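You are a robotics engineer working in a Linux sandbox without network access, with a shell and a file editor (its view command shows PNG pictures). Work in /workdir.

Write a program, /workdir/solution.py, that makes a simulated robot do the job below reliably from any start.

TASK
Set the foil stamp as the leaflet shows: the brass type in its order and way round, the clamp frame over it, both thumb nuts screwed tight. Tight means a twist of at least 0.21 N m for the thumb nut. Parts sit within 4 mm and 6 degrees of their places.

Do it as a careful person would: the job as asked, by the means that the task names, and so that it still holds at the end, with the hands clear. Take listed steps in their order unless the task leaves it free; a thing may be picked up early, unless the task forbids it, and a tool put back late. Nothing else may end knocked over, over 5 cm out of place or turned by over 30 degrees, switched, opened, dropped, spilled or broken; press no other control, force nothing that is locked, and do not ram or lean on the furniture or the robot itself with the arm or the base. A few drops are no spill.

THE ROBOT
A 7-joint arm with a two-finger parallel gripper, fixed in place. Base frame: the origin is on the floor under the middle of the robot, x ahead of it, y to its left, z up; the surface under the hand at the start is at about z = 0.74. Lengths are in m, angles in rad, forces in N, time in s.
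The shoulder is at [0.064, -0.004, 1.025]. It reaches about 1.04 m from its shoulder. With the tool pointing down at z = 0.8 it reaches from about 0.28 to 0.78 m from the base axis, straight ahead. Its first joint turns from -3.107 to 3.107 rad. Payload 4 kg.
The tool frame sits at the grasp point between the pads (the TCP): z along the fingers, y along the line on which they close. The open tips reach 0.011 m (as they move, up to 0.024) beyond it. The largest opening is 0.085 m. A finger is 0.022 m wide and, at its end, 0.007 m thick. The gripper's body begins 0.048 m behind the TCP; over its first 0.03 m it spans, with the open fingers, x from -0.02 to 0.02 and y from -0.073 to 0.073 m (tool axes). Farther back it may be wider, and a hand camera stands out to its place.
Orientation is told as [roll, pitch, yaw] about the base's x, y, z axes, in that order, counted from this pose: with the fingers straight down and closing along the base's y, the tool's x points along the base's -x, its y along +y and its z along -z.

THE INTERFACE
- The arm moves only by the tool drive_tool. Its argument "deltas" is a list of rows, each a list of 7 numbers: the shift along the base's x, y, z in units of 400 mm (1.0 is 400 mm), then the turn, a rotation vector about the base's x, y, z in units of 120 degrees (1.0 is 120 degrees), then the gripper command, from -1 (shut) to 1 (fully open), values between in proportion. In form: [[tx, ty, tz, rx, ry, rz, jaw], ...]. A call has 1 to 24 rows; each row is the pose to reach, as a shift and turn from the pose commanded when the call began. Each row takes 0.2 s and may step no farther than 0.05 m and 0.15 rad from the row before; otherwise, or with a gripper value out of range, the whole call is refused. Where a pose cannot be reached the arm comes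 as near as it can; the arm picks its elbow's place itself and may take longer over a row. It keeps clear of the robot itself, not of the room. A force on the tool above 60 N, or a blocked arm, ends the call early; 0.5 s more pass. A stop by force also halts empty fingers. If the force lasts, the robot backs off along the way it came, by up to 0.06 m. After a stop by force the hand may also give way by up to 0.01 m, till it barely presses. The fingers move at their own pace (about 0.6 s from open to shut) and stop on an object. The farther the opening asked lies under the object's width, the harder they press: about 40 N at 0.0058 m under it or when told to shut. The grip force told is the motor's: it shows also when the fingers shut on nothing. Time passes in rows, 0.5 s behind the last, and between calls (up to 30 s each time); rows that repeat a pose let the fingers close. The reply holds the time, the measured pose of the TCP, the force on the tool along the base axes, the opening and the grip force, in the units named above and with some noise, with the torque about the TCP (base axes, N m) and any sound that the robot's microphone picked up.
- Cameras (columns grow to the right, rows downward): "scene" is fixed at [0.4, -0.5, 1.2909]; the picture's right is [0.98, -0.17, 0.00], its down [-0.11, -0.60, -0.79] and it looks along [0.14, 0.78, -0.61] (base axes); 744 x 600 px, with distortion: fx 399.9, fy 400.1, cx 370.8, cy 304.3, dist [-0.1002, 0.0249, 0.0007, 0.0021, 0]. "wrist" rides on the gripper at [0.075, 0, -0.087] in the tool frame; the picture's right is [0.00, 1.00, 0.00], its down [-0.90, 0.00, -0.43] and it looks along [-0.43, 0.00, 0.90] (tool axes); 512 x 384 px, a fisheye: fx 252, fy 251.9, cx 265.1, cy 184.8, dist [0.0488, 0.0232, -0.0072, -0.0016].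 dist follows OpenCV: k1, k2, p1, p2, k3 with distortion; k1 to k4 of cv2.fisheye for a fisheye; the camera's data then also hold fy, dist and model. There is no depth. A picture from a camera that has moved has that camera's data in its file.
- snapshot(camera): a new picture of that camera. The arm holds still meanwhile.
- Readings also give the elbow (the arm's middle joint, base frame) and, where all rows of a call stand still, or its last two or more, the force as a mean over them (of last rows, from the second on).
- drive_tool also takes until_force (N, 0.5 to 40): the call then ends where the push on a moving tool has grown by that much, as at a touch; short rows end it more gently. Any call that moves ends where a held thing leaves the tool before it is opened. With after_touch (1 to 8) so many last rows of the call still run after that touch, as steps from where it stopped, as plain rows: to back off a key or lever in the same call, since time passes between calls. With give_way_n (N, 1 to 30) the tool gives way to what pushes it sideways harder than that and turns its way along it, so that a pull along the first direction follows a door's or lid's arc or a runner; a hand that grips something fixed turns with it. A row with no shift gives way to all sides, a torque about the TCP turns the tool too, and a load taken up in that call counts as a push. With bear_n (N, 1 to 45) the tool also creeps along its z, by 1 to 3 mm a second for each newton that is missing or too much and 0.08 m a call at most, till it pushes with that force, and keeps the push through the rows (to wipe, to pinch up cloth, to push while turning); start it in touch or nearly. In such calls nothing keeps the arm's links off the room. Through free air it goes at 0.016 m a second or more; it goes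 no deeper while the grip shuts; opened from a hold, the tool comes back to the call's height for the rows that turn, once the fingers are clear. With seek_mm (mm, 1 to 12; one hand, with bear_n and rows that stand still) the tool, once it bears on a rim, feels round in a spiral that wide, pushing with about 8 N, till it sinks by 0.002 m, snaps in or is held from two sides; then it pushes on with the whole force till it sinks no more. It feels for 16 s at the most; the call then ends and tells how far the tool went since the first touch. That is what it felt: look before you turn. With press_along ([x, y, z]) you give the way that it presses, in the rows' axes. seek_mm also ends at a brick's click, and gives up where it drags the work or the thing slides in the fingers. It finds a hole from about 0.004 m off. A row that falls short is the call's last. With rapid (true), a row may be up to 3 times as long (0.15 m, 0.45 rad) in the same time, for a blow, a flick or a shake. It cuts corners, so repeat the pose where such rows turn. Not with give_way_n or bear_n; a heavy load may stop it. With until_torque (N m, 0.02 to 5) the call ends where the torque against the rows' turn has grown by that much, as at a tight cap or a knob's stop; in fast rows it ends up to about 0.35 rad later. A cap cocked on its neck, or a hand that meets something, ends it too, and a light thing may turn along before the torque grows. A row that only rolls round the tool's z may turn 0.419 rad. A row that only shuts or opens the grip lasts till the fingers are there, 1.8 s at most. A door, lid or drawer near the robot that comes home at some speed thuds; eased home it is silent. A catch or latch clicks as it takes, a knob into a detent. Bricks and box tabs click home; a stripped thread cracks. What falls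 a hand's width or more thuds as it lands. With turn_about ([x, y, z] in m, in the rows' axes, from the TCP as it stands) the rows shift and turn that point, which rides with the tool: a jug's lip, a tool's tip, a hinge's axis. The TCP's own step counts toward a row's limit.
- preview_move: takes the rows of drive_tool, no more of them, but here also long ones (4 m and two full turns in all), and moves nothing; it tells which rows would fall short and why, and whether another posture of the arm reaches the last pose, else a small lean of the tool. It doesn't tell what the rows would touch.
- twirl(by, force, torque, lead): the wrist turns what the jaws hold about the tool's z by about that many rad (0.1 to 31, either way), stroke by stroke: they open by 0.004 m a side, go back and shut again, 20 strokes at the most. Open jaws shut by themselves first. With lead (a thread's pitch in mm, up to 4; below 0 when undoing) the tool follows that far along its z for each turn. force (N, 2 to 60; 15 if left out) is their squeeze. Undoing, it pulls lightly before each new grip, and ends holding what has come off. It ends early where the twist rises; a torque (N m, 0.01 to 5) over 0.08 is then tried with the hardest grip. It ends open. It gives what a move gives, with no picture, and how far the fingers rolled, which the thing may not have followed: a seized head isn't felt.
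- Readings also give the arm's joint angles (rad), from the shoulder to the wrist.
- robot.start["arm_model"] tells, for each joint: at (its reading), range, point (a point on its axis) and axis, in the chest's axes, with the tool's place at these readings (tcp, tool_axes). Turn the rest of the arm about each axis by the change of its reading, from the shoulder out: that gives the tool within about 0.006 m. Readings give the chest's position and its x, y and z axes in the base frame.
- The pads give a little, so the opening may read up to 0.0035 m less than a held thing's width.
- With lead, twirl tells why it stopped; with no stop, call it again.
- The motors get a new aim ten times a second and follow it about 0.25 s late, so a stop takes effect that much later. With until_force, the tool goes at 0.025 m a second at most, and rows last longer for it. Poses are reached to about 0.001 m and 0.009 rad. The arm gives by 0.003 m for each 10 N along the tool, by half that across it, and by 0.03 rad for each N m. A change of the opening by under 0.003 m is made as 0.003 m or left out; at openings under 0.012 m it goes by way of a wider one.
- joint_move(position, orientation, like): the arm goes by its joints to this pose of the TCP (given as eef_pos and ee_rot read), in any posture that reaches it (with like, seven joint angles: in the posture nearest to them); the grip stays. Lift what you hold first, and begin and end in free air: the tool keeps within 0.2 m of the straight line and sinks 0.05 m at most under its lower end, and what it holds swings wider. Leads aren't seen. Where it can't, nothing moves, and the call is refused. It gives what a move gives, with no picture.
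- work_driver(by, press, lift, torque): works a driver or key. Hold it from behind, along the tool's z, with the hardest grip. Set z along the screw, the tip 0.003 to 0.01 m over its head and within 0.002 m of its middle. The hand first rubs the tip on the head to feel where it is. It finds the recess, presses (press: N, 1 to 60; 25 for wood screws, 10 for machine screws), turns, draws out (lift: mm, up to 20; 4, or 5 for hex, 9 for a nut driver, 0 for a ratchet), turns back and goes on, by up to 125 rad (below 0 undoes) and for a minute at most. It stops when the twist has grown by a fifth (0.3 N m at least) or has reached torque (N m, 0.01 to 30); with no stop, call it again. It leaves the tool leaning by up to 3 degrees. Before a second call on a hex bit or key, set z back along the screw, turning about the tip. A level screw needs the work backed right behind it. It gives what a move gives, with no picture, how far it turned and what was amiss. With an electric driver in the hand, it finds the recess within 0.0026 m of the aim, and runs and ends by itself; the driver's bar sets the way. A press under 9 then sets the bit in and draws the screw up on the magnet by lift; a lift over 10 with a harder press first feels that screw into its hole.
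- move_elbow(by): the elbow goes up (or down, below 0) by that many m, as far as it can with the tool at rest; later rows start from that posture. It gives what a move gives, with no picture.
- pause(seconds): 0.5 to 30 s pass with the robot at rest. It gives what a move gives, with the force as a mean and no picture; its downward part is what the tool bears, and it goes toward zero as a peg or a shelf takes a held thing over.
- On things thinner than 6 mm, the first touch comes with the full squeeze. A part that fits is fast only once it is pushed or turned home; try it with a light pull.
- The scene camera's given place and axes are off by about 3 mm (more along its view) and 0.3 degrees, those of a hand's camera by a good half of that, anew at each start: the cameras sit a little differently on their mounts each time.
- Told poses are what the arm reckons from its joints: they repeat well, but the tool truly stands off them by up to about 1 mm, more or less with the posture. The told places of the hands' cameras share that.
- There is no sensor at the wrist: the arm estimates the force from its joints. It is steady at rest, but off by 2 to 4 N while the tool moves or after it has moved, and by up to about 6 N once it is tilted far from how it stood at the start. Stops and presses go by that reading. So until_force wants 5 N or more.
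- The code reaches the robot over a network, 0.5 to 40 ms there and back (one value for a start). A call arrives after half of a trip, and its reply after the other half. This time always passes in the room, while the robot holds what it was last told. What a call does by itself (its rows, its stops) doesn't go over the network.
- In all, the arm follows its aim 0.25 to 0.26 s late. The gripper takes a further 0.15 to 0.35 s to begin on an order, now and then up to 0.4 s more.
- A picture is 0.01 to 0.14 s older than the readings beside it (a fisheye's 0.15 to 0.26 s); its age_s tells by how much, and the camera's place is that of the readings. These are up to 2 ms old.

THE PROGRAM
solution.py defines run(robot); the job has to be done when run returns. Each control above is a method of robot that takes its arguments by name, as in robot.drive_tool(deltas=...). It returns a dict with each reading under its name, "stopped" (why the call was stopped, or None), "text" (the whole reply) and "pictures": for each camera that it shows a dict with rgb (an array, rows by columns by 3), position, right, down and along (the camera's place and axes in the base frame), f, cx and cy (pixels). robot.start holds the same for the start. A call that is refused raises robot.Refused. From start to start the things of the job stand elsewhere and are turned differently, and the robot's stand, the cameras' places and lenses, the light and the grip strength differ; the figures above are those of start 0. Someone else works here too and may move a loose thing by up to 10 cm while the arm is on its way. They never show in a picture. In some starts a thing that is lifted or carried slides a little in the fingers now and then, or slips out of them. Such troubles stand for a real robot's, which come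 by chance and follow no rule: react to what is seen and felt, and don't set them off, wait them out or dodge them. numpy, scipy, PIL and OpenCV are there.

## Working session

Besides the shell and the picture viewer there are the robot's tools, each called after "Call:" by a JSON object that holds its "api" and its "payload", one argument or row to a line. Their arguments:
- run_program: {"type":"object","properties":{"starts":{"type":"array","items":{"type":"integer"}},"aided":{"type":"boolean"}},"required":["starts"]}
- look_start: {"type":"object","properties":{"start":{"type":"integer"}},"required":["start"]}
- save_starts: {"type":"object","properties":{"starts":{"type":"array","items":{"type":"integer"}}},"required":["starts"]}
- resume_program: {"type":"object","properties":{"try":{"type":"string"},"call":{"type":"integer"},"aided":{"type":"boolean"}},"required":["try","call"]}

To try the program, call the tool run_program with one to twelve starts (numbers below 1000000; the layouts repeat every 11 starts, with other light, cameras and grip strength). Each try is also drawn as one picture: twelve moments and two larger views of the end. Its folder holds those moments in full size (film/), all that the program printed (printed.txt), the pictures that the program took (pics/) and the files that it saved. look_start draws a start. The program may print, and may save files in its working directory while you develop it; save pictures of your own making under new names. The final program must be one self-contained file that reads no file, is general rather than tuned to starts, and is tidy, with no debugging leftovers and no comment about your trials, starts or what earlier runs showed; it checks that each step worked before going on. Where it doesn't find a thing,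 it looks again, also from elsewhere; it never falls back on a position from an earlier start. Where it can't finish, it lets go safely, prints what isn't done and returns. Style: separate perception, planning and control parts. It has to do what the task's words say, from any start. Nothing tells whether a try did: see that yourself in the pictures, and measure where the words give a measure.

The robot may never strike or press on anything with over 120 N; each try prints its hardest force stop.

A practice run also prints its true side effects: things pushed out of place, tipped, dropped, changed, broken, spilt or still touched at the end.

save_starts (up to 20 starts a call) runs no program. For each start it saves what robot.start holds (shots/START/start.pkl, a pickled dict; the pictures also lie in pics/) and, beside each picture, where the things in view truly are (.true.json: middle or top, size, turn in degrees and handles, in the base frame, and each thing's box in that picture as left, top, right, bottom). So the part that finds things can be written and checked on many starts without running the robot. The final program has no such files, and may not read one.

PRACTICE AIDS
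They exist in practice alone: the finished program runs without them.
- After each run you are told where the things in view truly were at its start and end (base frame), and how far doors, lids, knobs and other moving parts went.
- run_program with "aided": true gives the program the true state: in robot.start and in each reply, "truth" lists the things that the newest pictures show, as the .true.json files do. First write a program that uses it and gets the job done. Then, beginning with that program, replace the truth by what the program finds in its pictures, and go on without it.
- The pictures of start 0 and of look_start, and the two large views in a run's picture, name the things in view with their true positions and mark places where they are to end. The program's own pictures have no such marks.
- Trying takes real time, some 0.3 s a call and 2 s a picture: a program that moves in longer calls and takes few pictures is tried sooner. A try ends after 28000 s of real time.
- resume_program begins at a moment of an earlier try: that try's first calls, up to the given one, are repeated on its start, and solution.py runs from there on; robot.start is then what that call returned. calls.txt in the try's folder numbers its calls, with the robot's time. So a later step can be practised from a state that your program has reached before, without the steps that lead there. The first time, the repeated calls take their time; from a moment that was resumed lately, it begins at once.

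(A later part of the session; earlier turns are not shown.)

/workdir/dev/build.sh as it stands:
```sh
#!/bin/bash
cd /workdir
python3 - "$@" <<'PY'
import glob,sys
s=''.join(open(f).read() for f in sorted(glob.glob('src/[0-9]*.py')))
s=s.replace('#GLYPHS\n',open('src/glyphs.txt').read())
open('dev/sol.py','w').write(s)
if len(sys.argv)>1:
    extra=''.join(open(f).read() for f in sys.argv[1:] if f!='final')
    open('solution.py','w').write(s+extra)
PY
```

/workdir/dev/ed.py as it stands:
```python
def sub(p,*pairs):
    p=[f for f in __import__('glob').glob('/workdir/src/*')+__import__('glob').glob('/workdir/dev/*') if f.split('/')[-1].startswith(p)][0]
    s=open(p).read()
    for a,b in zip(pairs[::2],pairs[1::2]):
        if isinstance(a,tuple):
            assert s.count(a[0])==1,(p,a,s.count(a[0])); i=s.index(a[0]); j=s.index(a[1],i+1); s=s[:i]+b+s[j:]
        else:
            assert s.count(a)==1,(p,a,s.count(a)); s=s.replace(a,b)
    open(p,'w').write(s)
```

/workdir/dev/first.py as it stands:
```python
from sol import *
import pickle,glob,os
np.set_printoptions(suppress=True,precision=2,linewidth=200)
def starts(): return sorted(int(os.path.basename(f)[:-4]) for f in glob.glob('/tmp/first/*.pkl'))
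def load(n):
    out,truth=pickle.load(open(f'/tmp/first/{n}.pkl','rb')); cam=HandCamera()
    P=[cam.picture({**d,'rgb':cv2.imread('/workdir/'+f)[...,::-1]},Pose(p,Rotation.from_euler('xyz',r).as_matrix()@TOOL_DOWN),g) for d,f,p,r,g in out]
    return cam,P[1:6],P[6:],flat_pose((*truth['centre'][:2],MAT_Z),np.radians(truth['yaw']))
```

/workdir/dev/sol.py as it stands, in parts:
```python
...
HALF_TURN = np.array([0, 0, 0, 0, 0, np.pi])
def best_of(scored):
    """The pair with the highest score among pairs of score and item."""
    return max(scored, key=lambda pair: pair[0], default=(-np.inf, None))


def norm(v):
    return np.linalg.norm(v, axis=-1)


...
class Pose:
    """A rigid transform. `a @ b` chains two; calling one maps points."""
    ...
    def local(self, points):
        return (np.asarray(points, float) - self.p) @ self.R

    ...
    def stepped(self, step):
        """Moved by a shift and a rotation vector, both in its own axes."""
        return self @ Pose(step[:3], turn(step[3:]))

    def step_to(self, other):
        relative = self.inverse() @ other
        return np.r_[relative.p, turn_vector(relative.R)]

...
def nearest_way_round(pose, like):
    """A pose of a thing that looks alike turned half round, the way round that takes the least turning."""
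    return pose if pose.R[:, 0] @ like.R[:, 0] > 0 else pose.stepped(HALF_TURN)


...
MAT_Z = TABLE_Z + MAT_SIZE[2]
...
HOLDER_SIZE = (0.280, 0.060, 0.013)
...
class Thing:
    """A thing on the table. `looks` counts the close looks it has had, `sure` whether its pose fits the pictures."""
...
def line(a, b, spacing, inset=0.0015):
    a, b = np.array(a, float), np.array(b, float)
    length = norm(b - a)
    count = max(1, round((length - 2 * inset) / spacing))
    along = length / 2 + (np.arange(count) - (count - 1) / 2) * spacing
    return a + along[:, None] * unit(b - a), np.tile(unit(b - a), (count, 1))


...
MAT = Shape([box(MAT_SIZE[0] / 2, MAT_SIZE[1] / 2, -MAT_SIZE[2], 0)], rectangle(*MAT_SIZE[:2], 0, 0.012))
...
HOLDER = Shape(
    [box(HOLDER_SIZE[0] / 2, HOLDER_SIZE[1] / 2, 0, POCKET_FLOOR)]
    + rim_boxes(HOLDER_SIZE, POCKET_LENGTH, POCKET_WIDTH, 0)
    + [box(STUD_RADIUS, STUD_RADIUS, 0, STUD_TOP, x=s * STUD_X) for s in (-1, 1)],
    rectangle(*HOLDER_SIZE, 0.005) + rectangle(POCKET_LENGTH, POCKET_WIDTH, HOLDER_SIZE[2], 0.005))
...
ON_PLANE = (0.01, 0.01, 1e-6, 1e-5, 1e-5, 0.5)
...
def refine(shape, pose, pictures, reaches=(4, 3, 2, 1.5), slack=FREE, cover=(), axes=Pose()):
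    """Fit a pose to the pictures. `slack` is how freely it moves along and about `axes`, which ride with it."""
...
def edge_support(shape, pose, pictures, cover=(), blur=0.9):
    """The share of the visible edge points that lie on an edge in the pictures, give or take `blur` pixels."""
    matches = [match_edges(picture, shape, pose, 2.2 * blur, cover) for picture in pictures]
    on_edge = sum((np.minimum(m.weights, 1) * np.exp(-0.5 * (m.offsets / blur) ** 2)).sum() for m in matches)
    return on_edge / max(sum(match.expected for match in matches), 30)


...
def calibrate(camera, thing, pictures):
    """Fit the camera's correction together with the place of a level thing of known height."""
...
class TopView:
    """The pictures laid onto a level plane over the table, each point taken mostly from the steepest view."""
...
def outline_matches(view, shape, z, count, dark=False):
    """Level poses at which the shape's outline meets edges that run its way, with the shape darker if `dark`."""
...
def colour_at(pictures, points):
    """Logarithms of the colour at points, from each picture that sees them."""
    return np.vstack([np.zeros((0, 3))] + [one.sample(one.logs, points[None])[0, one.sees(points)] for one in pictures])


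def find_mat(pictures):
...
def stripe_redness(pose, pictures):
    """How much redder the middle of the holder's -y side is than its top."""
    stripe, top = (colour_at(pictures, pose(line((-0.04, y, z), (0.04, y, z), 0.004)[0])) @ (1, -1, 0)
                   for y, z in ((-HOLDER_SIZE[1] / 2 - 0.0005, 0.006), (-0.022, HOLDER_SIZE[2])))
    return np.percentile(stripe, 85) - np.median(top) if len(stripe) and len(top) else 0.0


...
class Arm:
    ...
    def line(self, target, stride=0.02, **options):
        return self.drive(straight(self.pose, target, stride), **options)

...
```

```bash
cd /workdir && cat > /tmp/e21.py <<'E'
import sys; sys.path.insert(0,'/workdir/dev')
from ed import sub
sub('40_',('def stripe_redness(pose, pictures):','def find_pushed_holder'),'''def redness(pose, pictures, x, y, z, half_length, percentile=50):
    """A percentile of red over blue along a line that runs with the pose's x axis; NaN where it is not seen."""
    logs = colour_at(pictures, pose(line((x - half_length, y, z), (x + half_length, y, z), 0.003)[0]))
    return np.percentile(logs @ (1, 0, -1), percentile) if len(logs) else np.nan


def stripe_strength(pose, pictures):
    """How much redder the middle of the holder's -y side is than its top."""
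    side = [redness(pose, pictures, 0, y, 0.006, 0.04, 85) for y in np.arange(-0.037, -0.023, 0.002)]
    return np.nan_to_num(np.max(side) - redness(pose, pictures, 0, -0.015, HOLDER_SIZE[2], 0.04))


def holder_contrast(pose, pictures):
    """How much less blue both ends of the holder are than the mat beyond them."""
    return min(np.nan_to_num(redness(pose, pictures, end * 0.122, y, HOLDER_SIZE[2], 0.012)
                             - redness(pose, pictures, end * 0.165, y, 0, 0.012))
               for end in (1, -1) for y in (-0.012, 0.012))


def find_holder(pictures):
    found = []
    for pose in outline_matches(TopView(pictures, MAT_Z + HOLDER_SIZE[2], 0.003), HOLDER, MAT_Z, 8):
        pose = refine(HOLDER, pose, pictures, (5, 3, 2), ON_PLANE)
        stripe, pose = best_of((stripe_strength(one, pictures), one) for one in (pose, pose.stepped(HALF_TURN)))
        if stripe > 0.12:
            found.append((edge_support(HOLDER, pose, pictures, blur=1.5) + 2 * holder_contrast(pose, pictures), pose))
    quality, pose = best_of(found)
    return Thing("holder", HOLDER, pose) if quality > 0.4 else None


''')
E
python3 /tmp/e21.py && dev/build.sh && cat > dev/h5.py <<'E'
from first import *
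import sys
res={}
for n in starts()[int(sys.argv[1])::2]:
    cam,S,C,T=load(n); r=[]; P=S
    for pose in outline_matches(TopView(P, MAT_Z + HOLDER_SIZE[2], 0.003), HOLDER, MAT_Z, 8):
        pose = refine(HOLDER, pose, P, (5, 3, 2), ON_PLANE); pose=nearest_way_round(pose,T); ways=(pose,pose.stepped(HALF_TURN))
        r.append((T.local(pose.p)[:2]*1e3,edge_support(HOLDER,pose,P,blur=1.5),holder_contrast(pose,P),[stripe_strength(o,P) for o in ways]))
    h=find_holder(S); calibrate(cam,h,C); m=find_mat(S)
    res[n]=r,edge_support(HOLDER,h.pose,C),T.step_to(h.pose),Pose().step_to(cam.correction),edge_support(MAT,m.pose,S,blur=3)
pickle.dump(res,open(f'/tmp/h5_{sys.argv[1]}.pkl','wb'))
E
(./py dev/h5.py 0 & ./py dev/h5.py 1; wait); cat > dev/h6.py <<'E'
import pickle,numpy as np
np.set_printoptions(suppress=True,precision=2,linewidth=200)
res={**pickle.load(open('/tmp/h5_0.pkl','rb')),**pickle.load(open('/tmp/h5_1.pkl','rb'))}
pc=lambda a:np.percentile(a,[0,2,10,50,90,100])
T={n:max([c for c in r[0] if np.linalg.norm(c[0])<9],key=lambda c:c[1]) for n,r in res.items()}; F={n:[c for c in res[n][0] if np.linalg.norm(c[0])>=12] for n in T}
print('stripe',pc([c[3][0] for c in T.values()]),'other',pc([c[3][1] for c in T.values()]),'\ncontrast',pc([c[2] for c in T.values()]),'false',pc([max(c[2] for c in f) for f in F.values()]))
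sc=lambda c:(c[1]+2*c[2])*(max(c[3])>.12); print('q',pc([sc(c) for c in T.values()]),'margin',pc([sc(T[n])-max(map(sc,F[n])) for n in T]))
print('after calib sup',pc([r[1] for r in res.values()]),'err',pc([np.linalg.norm(r[2][:2])*1e3 for r in res.values()]),'corr',pc([np.abs(r[3][:3]).max()*1e3 for r in res.values()]),'mat',pc([r[4] for r in res.values()]),res[232][1:])
E
./py dev/h6.py
```

```text
stripe [0.23 0.25 0.28 0.35 0.64 0.74] other [-0.03 -0.02 -0.01 -0.    0.01  0.02] 
contrast [-0.57 -0.55  0.04  0.25  0.27  0.29] false [-0.    0.    0.13  0.14  0.15  0.16]
q [-0.29 -0.2   0.85  1.31  1.45  1.53] margin [-1.07 -1.    0.06  0.53  0.66  0.79]
after calib sup [0.59 0.61 0.8  0.89 0.91 0.92] err [ 0.02  0.09  0.22  0.49 13.99 98.6 ] corr [0.11 0.35 0.91 2.03 3.18 5.91] mat [0.87 0.94 0.96 0.97 0.98 0.98] (np.float64(0.5936456471796085), array([-0., -0., -0.,  0., -0., -0.]), array([ 0.,  0.,  0., -0.,  0.,  0.]), np.float64(0.8742166338574672))
```

```bash
cd /workdir && cat > /tmp/e22.py <<'E'
import sys; sys.path.insert(0,'/workdir/dev')
from ed import sub
sub('40_',('def holder_contrast(pose, pictures):','def find_holder('),'''def holder_contrast(pose, pictures):
    """How much less blue the holder is than the mat beside it, at the end where that shows least."""
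    ends = [redness(pose, pictures, x, y, HOLDER_SIZE[2], 0.01) for x in (-0.124, 0.124) for y in (-0.012, 0.012)]
    return np.nan_to_num(np.min(ends) - np.min([redness(pose, pictures, 0, y, 0, 0.14) for y in (-0.05, 0.05)]))


''')
E
python3 /tmp/e22.py && dev/build.sh && (./py dev/h5.py 0 & ./py dev/h5.py 1; wait); ./py dev/h6.py; ./py - <<'E'
import pickle,numpy as np
res={**pickle.load(open('/tmp/h5_0.pkl','rb')),**pickle.load(open('/tmp/h5_1.pkl','rb'))}
for n,r in res.items():
    if r[1]<.84: print(n,round(r[1],2),np.round(r[2][:2]*1e3,1),np.round(r[3][:3]*1e3,1),np.round(np.degrees(r[3][3:]),2))
E
```

```text
stripe [0.23 0.25 0.28 0.35 0.64 0.74] other [-0.03 -0.02 -0.01 -0.    0.01  0.02] 
contrast [0.16 0.17 0.17 0.25 0.27 0.29] false [0.12 0.13 0.13 0.14 0.19 0.26]
q [1.08 1.09 1.16 1.31 1.45 1.52] margin [-0.02  0.04  0.16  0.5   0.62  0.65]
after calib sup [0.59 0.81 0.85 0.89 0.91 0.92] err [ 0.02  0.09  0.22  0.48  1.22 58.86] corr [0.11 0.35 0.91 2.03 3.18 5.91] mat [0.87 0.94 0.96 0.97 0.98 0.98] (np.float64(0.5936456471796085), array([-0., -0., -0.,  0., -0., -0.]), array([ 0.,  0.,  0., -0.,  0.,  0.]), np.float64(0.8742166338574672))
232 0.59 [-1.6 -2.2] [0.8 2.  2.3] [-0.02  0.02  0.01]
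3 0.83 [-1.  -0.9] [ 0.2 -0.2 -0.3] [-0.   -0.03  0.11]
28 0.78 [58.9  0.1] [ 1.8 -0.4  1.9] [ 0.01  0.04 -0.02]
108 0.84 [-0.5  0. ] [ 2.5 -0.1  0.6] [ 0.01  0.01 -0.  ]
```

```bash
cd /workdir; wc -l src/*; cat src/10_geometry.py src/20_models.py src/30_camera.py
```

```text
  155 src/10_geometry.py
  195 src/20_models.py
  182 src/30_camera.py
  622 src/40_finding.py
  359 src/50_planning.py
  117 src/70_control.py
  329 src/80_job.py
   12 src/glyphs.txt
 1971 total
"""Set the foil stamp: seven brass types in the holder, the clamp frame over them, two thumb nuts tight.

The file has five parts: geometry, models of the things, perception, planning and control. The job itself
comes last. Lengths are in metres, angles in radians.
"""
import itertools
from contextlib import suppress
from dataclasses import dataclass
from functools import cache, partial

import cv2
import numpy as np
from scipy import fft, ndimage
from scipy.spatial.transform import Rotation

# ======================================================================================================
# Geometry
# ======================================================================================================

X, Y, Z = np.eye(3)
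TAU = 2 * np.pi
TOOL_DOWN = np.diag([-1.0, 1.0, -1.0])
HALF_TURN = np.array([0, 0, 0, 0, 0, np.pi])


def best_of(scored):
    """The pair with the highest score among pairs of score and item."""
    return max(scored, key=lambda pair: pair[0], default=(-np.inf, None))


def norm(v):
    return np.linalg.norm(v, axis=-1)


def unit(v):
    return v / (norm(v)[..., None] + 1e-12)


def turn(vector):
    """Rotation matrix of a rotation vector."""
    return cv2.Rodrigues(np.array(vector, float))[0]


def turn_vector(matrix):
    return Rotation.from_matrix(matrix).as_rotvec()


def turn_onto(a, b):
    """Rotation vector of the shortest turn that takes direction a to direction b."""
    axis = np.cross(a, b)
    return unit(axis) * np.arctan2(norm(axis), np.dot(a, b))


def angle_between(a, b):
    return float(np.arccos(np.clip(np.dot(unit(a), unit(b)), -1, 1)))


def angle_about(axis, a, b):
    """The signed angle from a to b about an axis that is square to both."""
    return float(np.arctan2(np.cross(a, b) @ axis, a @ b))


def heading(angle):
    return np.array([np.cos(angle), np.sin(angle), 0.0])


def wrap(angle):
    return (angle + np.pi) % TAU - np.pi


class Pose:
    """A rigid transform. `a @ b` chains two; calling one maps points."""

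    def __init__(self, p=(0, 0, 0), R=np.eye(3)):
        self.p, self.R = np.array(p, float), np.array(R, float)

    def __matmul__(self, other):
        return Pose(self(other.p), self.R @ other.R)

    def __call__(self, points):
        return np.asarray(points, float) @ self.R.T + self.p

    def local(self, points):
        return (np.asarray(points, float) - self.p) @ self.R

    def inverse(self):
        return Pose(-self.p @ self.R, self.R.T)

    def shifted(self, shift):
        return Pose(self.p + shift, self.R)

    def stepped(self, step):
        """Moved by a shift and a rotation vector, both in its own axes."""
        return self @ Pose(step[:3], turn(step[3:]))

    def step_to(self, other):
        relative = self.inverse() @ other
        return np.r_[relative.p, turn_vector(relative.R)]

    def levelled(self):
        return Pose(self.p, turn(turn_onto(self.R[:, 2], Z)) @ self.R)

    @property
    def tilt(self):
        return angle_between(self.R[:, 2], Z)

    @property
    def yaw(self):
        level = self.levelled().R
        return float(np.arctan2(level[1, 0], level[0, 0]))


def flat_pose(p, yaw):
    return Pose(p, turn(Z * yaw))


def nearest_way_round(pose, like):
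    """A pose of a thing that looks alike turned half round, the way round that takes the least turning."""
    return pose if pose.R[:, 0] @ like.R[:, 0] > 0 else pose.stepped(HALF_TURN)


def box(half_x, half_y, low, high, x=0.0, y=0.0):
    """An axis-aligned box as its two extreme corners."""
    return np.array([[x - half_x, y - half_y, low], [x + half_x, y + half_y, high]])


def box_edge_points(one_box, spacing):
    """Points along the twelve edges of a box."""
    counts = np.ceil((one_box[1] - one_box[0]) / spacing).astype(int) + 1
    index = np.indices(counts).reshape(3, -1).T
    index = index[((index == 0) | (index == counts - 1)).sum(axis=1) >= 2]
    return one_box[0] + index / (counts - 1) * (one_box[1] - one_box[0])


def box_distance(points, boxes):
    """Distance of each point from the nearest box, below zero inside."""
    nearest = np.full(len(points), np.inf)
    for low, high in boxes:
        out = np.maximum(low - points, points - high)
        nearest = np.minimum(nearest, norm(np.maximum(out, 0)) + np.minimum(out.max(axis=1), 0))
    return nearest


def hidden(points, eye, boxes, grow=-1e-4):
    """Whether the line from each point to the eye passes through one of the boxes."""
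    way = eye - points
    way = 1 / np.where(np.abs(way) < 1e-9, 1e-9, way)
    result = np.zeros(len(points), bool)
    for low, high in boxes:
        a, b = (low - grow - points) * way, (high + grow - points) * way
        enter, leave = np.minimum(a, b).max(axis=1), np.maximum(a, b).min(axis=1)
        result |= (enter < leave) & (leave > 0) & (enter < 1)
    return result


# ======================================================================================================
# Models of the things and of the hand
# ======================================================================================================

TABLE_Z = 0.74
MAT_SIZE = (0.70, 0.30, 0.008)
MAT_Z = TABLE_Z + MAT_SIZE[2]

# A type's own axes: origin under its foot, x along the row, y towards the letter's top, z out of its face.
# The leaflet sets the types from the holder's +x end on, with the red stripe on the holder's -y side.
WORD = ("B", "A", "K", "E", "R", "Y", "heart")
TYPE_WIDTH = {"B": 0.0195, "A": 0.0256, "K": 0.0224, "E": 0.0180, "R": 0.0207, "Y": 0.0237, "heart": 0.0266}
FLANGE_LENGTH, FLANGE_HEIGHT = 0.033, 0.005
BODY_LENGTH, BODY_HEIGHT, TYPE_HEIGHT = 0.024, 0.0218, 0.024

# The ways a part can rest, by the turns it takes to stand it up: on its foot, on a side, upside down.
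TYPE_LIES = ([Z * 0], [s * way for way in (Y * np.pi / 2, X * np.radians(104)) for s in (1, -1)], [X * np.pi])
NUT_LIES = ([Z * 0], [heading(TAU * i / 12) * np.pi / 2 for i in range(12)], [X * np.pi])

# Outlines of the mirrored letters as x, y pairs in tenths of a millimetre; later rings are counters.
#GLYPHS

HOLDER_SIZE = (0.280, 0.060, 0.013)
POCKET_LENGTH, POCKET_WIDTH, POCKET_FLOOR = 0.160, 0.0344, 0.008
STUD_X, STUD_RADIUS, STUD_TOP = 0.120, 0.004, 0.030
FRAME_SIZE = (0.272, 0.048, 0.0054)
WINDOW_LENGTH, WINDOW_WIDTH, FRAME_HOLE_RADIUS = 0.163, 0.027, 0.0046
FRAME_BAR, FRAME_BAR_Y = (FRAME_SIZE[1] - WINDOW_WIDTH) / 2, (FRAME_SIZE[1] + WINDOW_WIDTH) / 4
NUT_RADIUS, NUT_HOLE_RADIUS, NUT_HEIGHT = 0.0138, 0.004, 0.0124
COLLAR_RADIUS, COLLAR_HEIGHT = 0.0075, 0.003
REST_X, REST_SIZE = 0.1, (0.010, 0.060, 0.008)
THREAD_PITCH, TIGHT_TWIST = 0.00125, 0.21
# The heights of a nut's underside on the holder: where it meets the thread, and down on the frame.
NUT_START, NUT_SEAT = STUD_TOP - 0.0045, HOLDER_SIZE[2] + FRAME_SIZE[2]

MAX_OPENING, FINGER_HALF_WIDTH = 0.085, 0.011


class Shape:
    """A rigid thing: boxes that fill it, and points on its edges with the edges' directions."""

    def __init__(self, boxes, edges, marking=()):
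        self.boxes = np.array(boxes)
        lines = list(edges) + list(marking)
        self.points = np.vstack([points for points, _ in lines])
        self.tangents = np.vstack([tangents for _, tangents in lines])
        # A marking lies on a face that looks along z, with its brighter side to the left of its edges.
        self.is_marking = np.arange(len(self.points)) >= sum(len(points) for points, _ in edges)
        self.hull = np.vstack([box_edge_points(one, 0.006) for one in self.boxes])
        self.size = np.ptp(self.hull, axis=0)
        self.centre = self.hull.min(axis=0) + self.size / 2


@dataclass(eq=False)
class Thing:
    """A thing on the table. `looks` counts the close looks it has had, `sure` whether its pose fits the pictures."""
    name: str
    shape: Shape
    pose: Pose
    sure: bool = False
    looks: int = 0

    @property
    def centre(self):
        return self.pose(self.shape.centre)

    @property
    def is_on_side(self):
        return abs(self.pose.R[2, 2]) < 0.5

    def covers(self, points, margin):
        """Whether each point lies over the outline of this level thing, widened by a margin."""
        return (np.abs(self.pose.local(points)[..., :2]) < self.shape.size[:2] / 2 + margin).all(axis=-1)


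def line(a, b, spacing, inset=0.0015):
    a, b = np.array(a, float), np.array(b, float)
    length = norm(b - a)
    count = max(1, round((length - 2 * inset) / spacing))
    along = length / 2 + (np.arange(count) - (count - 1) / 2) * spacing
    return a + along[:, None] * unit(b - a), np.tile(unit(b - a), (count, 1))


def rectangle(length, width, z, spacing):
    corners = [(length / 2 * i, width / 2 * j, z) for i, j in ((1, 1), (-1, 1), (-1, -1), (1, -1))]
    return [line(corners[i - 1], corners[i], spacing if i % 2 else min(spacing, width / 9)) for i in range(4)]


def hollow(edges):
    """Edges turned round, so that the solid lies to their left also where they bound a hole."""
    return [(points, -tangents) for points, tangents in edges]


def circle(x, z, radius, count):
    ways = np.array([heading(TAU * i / count) for i in range(count)])
    return ways * radius + (x, 0, z), np.cross(Z, ways)


def rim_boxes(size, length, width, low):
    """Four boxes round a rectangular opening."""
    side, end = (size[1] - width) / 4, (size[0] - length) / 4
    return ([box(size[0] / 2, side, low, size[2], y=s * (width / 2 + side)) for s in (-1, 1)]
            + [box(end, size[1] / 2, low, size[2], x=s * (length / 2 + end)) for s in (-1, 1)])


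def glyph_rings(letter):
    return [np.array(ring.split(), float).reshape(-1, 2) * 1e-4 for ring in GLYPHS[letter]]


def glyph_covers(letter, points):
    """How much of each point of the type's face the letter covers, from 0 to 1, with a soft edge."""
    depth = [[cv2.pointPolygonTest((ring * 1e3).astype(np.float32), (1e3 * x, 1e3 * y), True) for x, y in points]
             for ring in glyph_rings(letter)]
    depth = np.min([depth[0]] + [np.negative(counter) for counter in depth[1:]], axis=0)
    return np.clip(0.5 + depth / 1.4, 0, 1)


def type_shape(width, letter=None):
    w, flange, body = np.array([width, FLANGE_LENGTH, BODY_LENGTH]) / 2 - 0.00015
    edges = rectangle(2 * w, 2 * body, BODY_HEIGHT, 0.002) + rectangle(2 * w, 2 * flange, 0, 0.002)
    for s in (-1, 1):
        edges.append(line((-w, s * flange, FLANGE_HEIGHT), (w, s * flange, FLANGE_HEIGHT), 0.003))
        for x in (-w, w):
            edges += [line((x, s * body, FLANGE_HEIGHT), (x, s * body, BODY_HEIGHT), 0.002),
                      line((x, s * body, FLANGE_HEIGHT), (x, s * flange, FLANGE_HEIGHT), 0.0015, 0.0008),
                      line((x, s * flange, 0), (x, s * flange, FLANGE_HEIGHT), 0.0015, 0.0008)]
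    marking = [line((*ring[i - 1], TYPE_HEIGHT), (*ring[i], TYPE_HEIGHT), 0.0012, 0.0005)
               for ring in (glyph_rings(letter) if letter else []) for i in range(len(ring))]
    return Shape([box(w, flange, 0, FLANGE_HEIGHT), box(w, body, 0, BODY_HEIGHT)], edges, marking)


def nut_shape():
    """A disc on a collar, with the origin under the collar."""
    slabs = [box(*NUT_RADIUS * heading(angle)[:2], COLLAR_HEIGHT, NUT_HEIGHT) for angle in np.radians([15, 35, 55, 75])]
    rims = [circle(0, z, NUT_RADIUS, 36) for z in (COLLAR_HEIGHT, NUT_HEIGHT)]
    rims += [circle(0, 0, radius, 24) for radius in (COLLAR_RADIUS, NUT_HOLE_RADIUS)]
    return Shape(slabs + [box(0.0053, 0.0053, 0, COLLAR_HEIGHT)], rims, hollow([circle(0, NUT_HEIGHT, NUT_HOLE_RADIUS, 24)]))


TYPES = {letter: type_shape(width, letter) for letter, width in TYPE_WIDTH.items()}
BLANKS = {letter: type_shape(width) for letter, width in TYPE_WIDTH.items()}
NUT = nut_shape()
MAT = Shape([box(MAT_SIZE[0] / 2, MAT_SIZE[1] / 2, -MAT_SIZE[2], 0)], rectangle(*MAT_SIZE[:2], 0, 0.012))
REST = Shape([box(REST_SIZE[0] / 2, REST_SIZE[1] / 2, -REST_SIZE[2], 0)], rectangle(*REST_SIZE[:2], 0, 0.005))
HOLDER = Shape(
    [box(HOLDER_SIZE[0] / 2, HOLDER_SIZE[1] / 2, 0, POCKET_FLOOR)]
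    + rim_boxes(HOLDER_SIZE, POCKET_LENGTH, POCKET_WIDTH, 0)
    + [box(STUD_RADIUS, STUD_RADIUS, 0, STUD_TOP, x=s * STUD_X) for s in (-1, 1)],
    rectangle(*HOLDER_SIZE, 0.005) + rectangle(POCKET_LENGTH, POCKET_WIDTH, HOLDER_SIZE[2], 0.005))
FRAME = Shape(
    rim_boxes(FRAME_SIZE, WINDOW_LENGTH, WINDOW_WIDTH, 0),
    [edge for z in (0, FRAME_SIZE[2])
     for edge in rectangle(*FRAME_SIZE[:2], z, 0.005) + hollow(rectangle(WINDOW_LENGTH, WINDOW_WIDTH, z, 0.005))]
    + [circle(s * STUD_X, FRAME_SIZE[2], FRAME_HOLE_RADIUS, 14) for s in (-1, 1)])


def holder_with(types):
    """The holder and the letters of the types set in it as one shape."""
    boxes = [*HOLDER.boxes] + [one + part.pose.p for part in types for one in part.shape.boxes]
    letters = [(part.pose(part.shape.points[part.shape.is_marking]), part.shape.tangents[part.shape.is_marking])
               for part in types]
    return Shape(boxes, [(HOLDER.points, HOLDER.tangents)], letters)


def tip_reach(opening):
    """How far the finger tips stand beyond the TCP."""
    return float(np.interp(opening, [0, 0.024, 0.036, 0.048, 0.060, 0.085],
                           [0.0235, 0.0232, 0.0223, 0.0209, 0.0183, 0.0118]))


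def finger_boxes(opening):
    """Fingers, links and palm in the tool frame."""
    tip, pad = tip_reach(opening), opening / 2
    boxes = [box(0.02, 0.073, -0.100, -0.048)]
    for s in (-1, 1):
        boxes += [box(FINGER_HALF_WIDTH, 0.0037, tip - 0.038, tip, y=s * (pad + 0.0037)),
                  box(FINGER_HALF_WIDTH, 0.0065, tip - 0.038, tip - 0.017, y=s * (pad + 0.0065)),
                  box(0.0195, 0.017, -0.048, tip - 0.037, y=s * (pad + 0.014))]
    return boxes


def hand_boxes(opening):
    """The whole hand with its wrist, its camera and the other fittings."""
    return finger_boxes(opening) + [box(0.040, 0.040, -0.30, -0.095), box(0.020, 0.016, -0.115, -0.080, x=0.080),
                                    box(0.013, 0.022, -0.120, -0.080, x=-0.043),
                                    box(0.024, 0.047, -0.165, -0.133, x=0.060)]


def type_place(letter):
    """A type's place on the holder: pushed up towards the pocket's +x end, the last one midway in the room left."""
    before = sum(TYPE_WIDTH[other] for other in WORD[:WORD.index(letter)])
    x = -before / 2 if letter == WORD[-1] else POCKET_LENGTH / 2 - before - TYPE_WIDTH[letter] / 2
    return Pose((x, 0, POCKET_FLOOR))


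# ======================================================================================================
# Perception
# ======================================================================================================

class HandCamera:
    """Where the hand's camera sits: as the robot tells it, and the correction found by calibration."""

    def __init__(self):
        self.correction = Pose()
        self.mounts = []

    def picture(self, data, tool, opening):
        u, _, vt = np.linalg.svd(np.array([data["right"], data["down"], data["along"]], float).T)
        told = Pose(data["position"], u @ vt)
        self.mounts.append(tool.inverse() @ told)
        first = self.mounts[0]
        mount = first.stepped(np.median([first.step_to(other) for other in self.mounts], axis=0))
        return Picture(data, told, told @ mount.inverse(), opening, self)

    @property
    def mount(self):
        return self.mounts[0] @ self.correction


class Picture:
    """One fisheye picture, with the places of camera and tool at which it was taken."""

    def __init__(self, data, told, tool, opening, camera):
        self.told, self.tool, self.opening, self.camera = told, tool, opening, camera
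        self.focal = np.array([data["f"], data.get("fy", data["f"])])
        self.centre = np.array([data["cx"], data["cy"]])
        self.dist = np.array(data["dist"], float)
        self.rgb = np.asarray(data["rgb"], np.float32)
        self.grey = self.rgb @ np.float32([0.45, 0.45, 0.1])
        # Logarithms of the colours, balanced so that the brightest quarter of the picture is grey.
        self.logs = np.log(cv2.GaussianBlur(self.rgb, (0, 0), 0.9) + 6)
        bright = np.median(self.logs[self.grey >= np.percentile(self.grey, 75)], axis=0)
        self.logs -= bright - bright.mean()

    @property
    def pose(self):
        return self.told @ self.camera.correction

    @property
    def eye(self):
        return self.pose.p

    def project(self, points):
        local = self.pose.local(points)
        radius = norm(local[..., :2]) + 1e-12
        angle = np.arctan2(radius, local[..., 2])
        bent = angle * np.polyval(np.r_[self.dist[3::-1], 1], np.minimum(angle, 1.5) ** 2)
        return local[..., :2] * (bent / radius)[..., None] * self.focal + self.centre

    def sees(self, points, grow=0.002, cover=()):
        """Whether each point is in the picture, and neither behind the fingers nor behind the things that cover."""
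        pixels = self.project(points)
        size = np.array(self.rgb.shape[1::-1])
        seen = ((pixels > 3) & (pixels < size - 4)).all(axis=1) & (norm(pixels - self.centre) < 0.535 * size[0])
        seen[seen] = ~hidden(self.tool.local(points[seen]), self.tool.local(self.eye),
                             finger_boxes(self.opening), grow)
        for thing in cover:
            seen[seen] = ~hidden(thing.pose.local(points[seen]), thing.pose.local(self.eye), thing.shape.boxes,
                                 max(grow / 2, 0.001))
        return seen

    def sample(self, image, points):
        """Values of an image of this picture at a two-dimensional array of points."""
        return cv2.remap(image, self.project(points).astype(np.float32), None, cv2.INTER_LINEAR)


def plane_grid(pose, half_x, half_y, spacing):
    """Points on the x-y plane of a pose; columns run along its x, rows along its y."""
    xs, ys = (np.arange(-round(half / spacing), round(half / spacing) + 1) * spacing for half in (half_x, half_y))
    return pose(np.stack([*np.meshgrid(xs, ys), np.zeros((len(ys), len(xs)))], axis=-1))


# ---- Fitting a shape's edges to pictures -------------------------------------------------------------

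@dataclass
class EdgeMatch:
    """Edge points found in a picture: pixels moved per metre of shift, and pixels to the seen edge."""
    points: np.ndarray
    slopes: np.ndarray
    offsets: np.ndarray
    weights: np.ndarray
    expected: int


def match_edges(picture, shape, pose, reach, cover=()):
    """Look across each visible edge, up to `reach` pixels, for the step in colour."""
    eye = pose.local(picture.eye)
    facing = unit(eye - shape.points)[:, 2] > 0.2
    points = pose(shape.points)
    visible = np.where(shape.is_marking, facing, ~hidden(shape.points, eye, shape.boxes))
    visible &= picture.sees(points, 0.0007, cover)
    points, marking = points[visible], shape.is_marking[visible]
    if not len(points):
        return EdgeMatch(points, points, np.zeros(0), np.zeros(0), 0)
    pixels = picture.project(points)
    motion = np.stack([(picture.project(points + 1e-5 * axis) - pixels) / 1e-5 for axis in (X, Y, Z)], axis=2)
    along = unit(np.einsum("nij,nj->ni", motion, shape.tangents[visible] @ pose.R.T))
    across = np.c_[along[:, 1], -along[:, 0]]

    steps = np.arange(-reach - 2, reach + 2.01, 0.25)
    lines = pixels[:, None] + steps[None, :, None] * across[:, None]
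    profile = np.mean([cv2.remap(picture.rgb, (lines + side * along[:, None]).astype(np.float32), None, cv2.INTER_CUBIC)
                       for side in (-0.8, 0, 0.8)], axis=0)
    change = 4 * ndimage.gaussian_filter1d(profile, 2.5, axis=1, order=1)
    strength = np.where(marking[:, None], change.sum(axis=2) / np.sqrt(3), norm(change))
    inner = strength[:, 1:-1]
    peaks = (inner >= strength[:, :-2]) & (inner > strength[:, 2:]) & (np.abs(steps[1:-1]) <= reach)
    merit = peaks * np.sqrt(np.maximum(inner, 0)) * np.exp(-0.5 * (steps[1:-1] / (0.8 * reach)) ** 2)
    rows, best = np.arange(len(points)), merit.argmax(axis=1) + 1
    before, peak, after = (strength[rows, best + i] for i in (-1, 0, 1))
    offsets = steps[best] + 0.125 * (before - after) / np.minimum(before - 2 * peak + after, -1e-6)
    found = (merit.max(axis=1) > 0) & (peak > 2.5)
    weights = np.clip(peak / 9, 0, 1) * np.where(marking, 2.0, 1.0)
    return EdgeMatch(points[found], np.einsum("ni,nij->nj", across, motion)[found], offsets[found], weights[found],
                     len(points))


def pose_jacobian(match, pose):
    slopes = match.slopes @ pose.R
    return np.c_[slopes, np.cross(pose.local(match.points), slopes)]


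def robust_step(jacobian, offsets, weights, scale, stiffness, pull):
    """The step that best explains the offsets, outliers aside, against springs that draw it towards `pull`."""
    step = np.zeros(jacobian.shape[1])
    for width in (4 * scale, 2 * scale, scale, scale, scale):
        weighted = jacobian.T * (weights / (1 + ((offsets - jacobian @ step) / width) ** 2))
        step = np.linalg.solve(weighted @ jacobian + np.diag(stiffness), weighted @ offsets + stiffness * pull)
    return step


FREE = (0.01, 0.01, 0.01, 0.5, 0.5, 0.5)
LEVEL = (0.01, 0.01, 0.01, 1e-5, 1e-5, 0.5)
ON_PLANE = (0.01, 0.01, 1e-6, 1e-5, 1e-5, 0.5)
ALONG_ROW = (0.01, 0.01, 0.003, 0.002, 0.05, 0.5)


def refine(shape, pose, pictures, reaches=(4, 3, 2, 1.5), slack=FREE, cover=(), axes=Pose()):
    """Fit a pose to the pictures. `slack` is how freely it moves along and about `axes`, which ride with it."""
    start = riding = pose @ axes
    for reach in reaches:
        matches = [match_edges(picture, shape, riding @ axes.inverse(), reach, cover) for picture in pictures]
        riding = riding.stepped(robust_step(
            np.vstack([pose_jacobian(match, riding) for match in matches]),
            np.concatenate([match.offsets for match in matches]),
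            np.concatenate([match.weights for match in matches]),
            max(0.4, reach / 5), 1 / np.square(slack), riding.step_to(start)))
    return riding @ axes.inverse()


def edge_support(shape, pose, pictures, cover=(), blur=0.9):
    """The share of the visible edge points that lie on an edge in the pictures, give or take `blur` pixels."""
    matches = [match_edges(picture, shape, pose, 2.2 * blur, cover) for picture in pictures]
    on_edge = sum((np.minimum(m.weights, 1) * np.exp(-0.5 * (m.offsets / blur) ** 2)).sum() for m in matches)
    return on_edge / max(sum(match.expected for match in matches), 30)


def refine_around(shape, pose, pictures, shifts, slack, cover=()):
    """The best supported of the fits that begin at these shifts along the shape's x and y, with its support."""
    fits = [refine(shape, pose @ Pose((x, y, 0)), pictures, (6, 4, 3, 1.5), slack, cover)
            for x, y in itertools.product(shifts, repeat=2)]
    return best_of((edge_support(shape, fit, pictures, cover), fit) for fit in fits)


def calibrate(camera, thing, pictures):
    """Fit the camera's correction together with the place of a level thing of known height."""
    slack = np.r_[[0.003] * 3, [0.002] * 3, ON_PLANE]
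    for reach in (12, 8, 5, 3, 2, 2):
        matches = [match_edges(picture, thing.shape, thing.pose, reach) for picture in pictures]
        jacobian = np.vstack([np.c_[-pose_jacobian(match, picture.pose), pose_jacobian(match, thing.pose)]
                              for match, picture in zip(matches, pictures)])
        step = robust_step(jacobian, np.concatenate([match.offsets for match in matches]),
                           0.1 * np.concatenate([match.weights for match in matches]), max(0.5, reach / 5),
                           1 / slack ** 2, np.r_[camera.correction.step_to(Pose()), np.zeros(6)])
        camera.correction, thing.pose = camera.correction.stepped(step[:6]), thing.pose.stepped(step[6:]).levelled()
```

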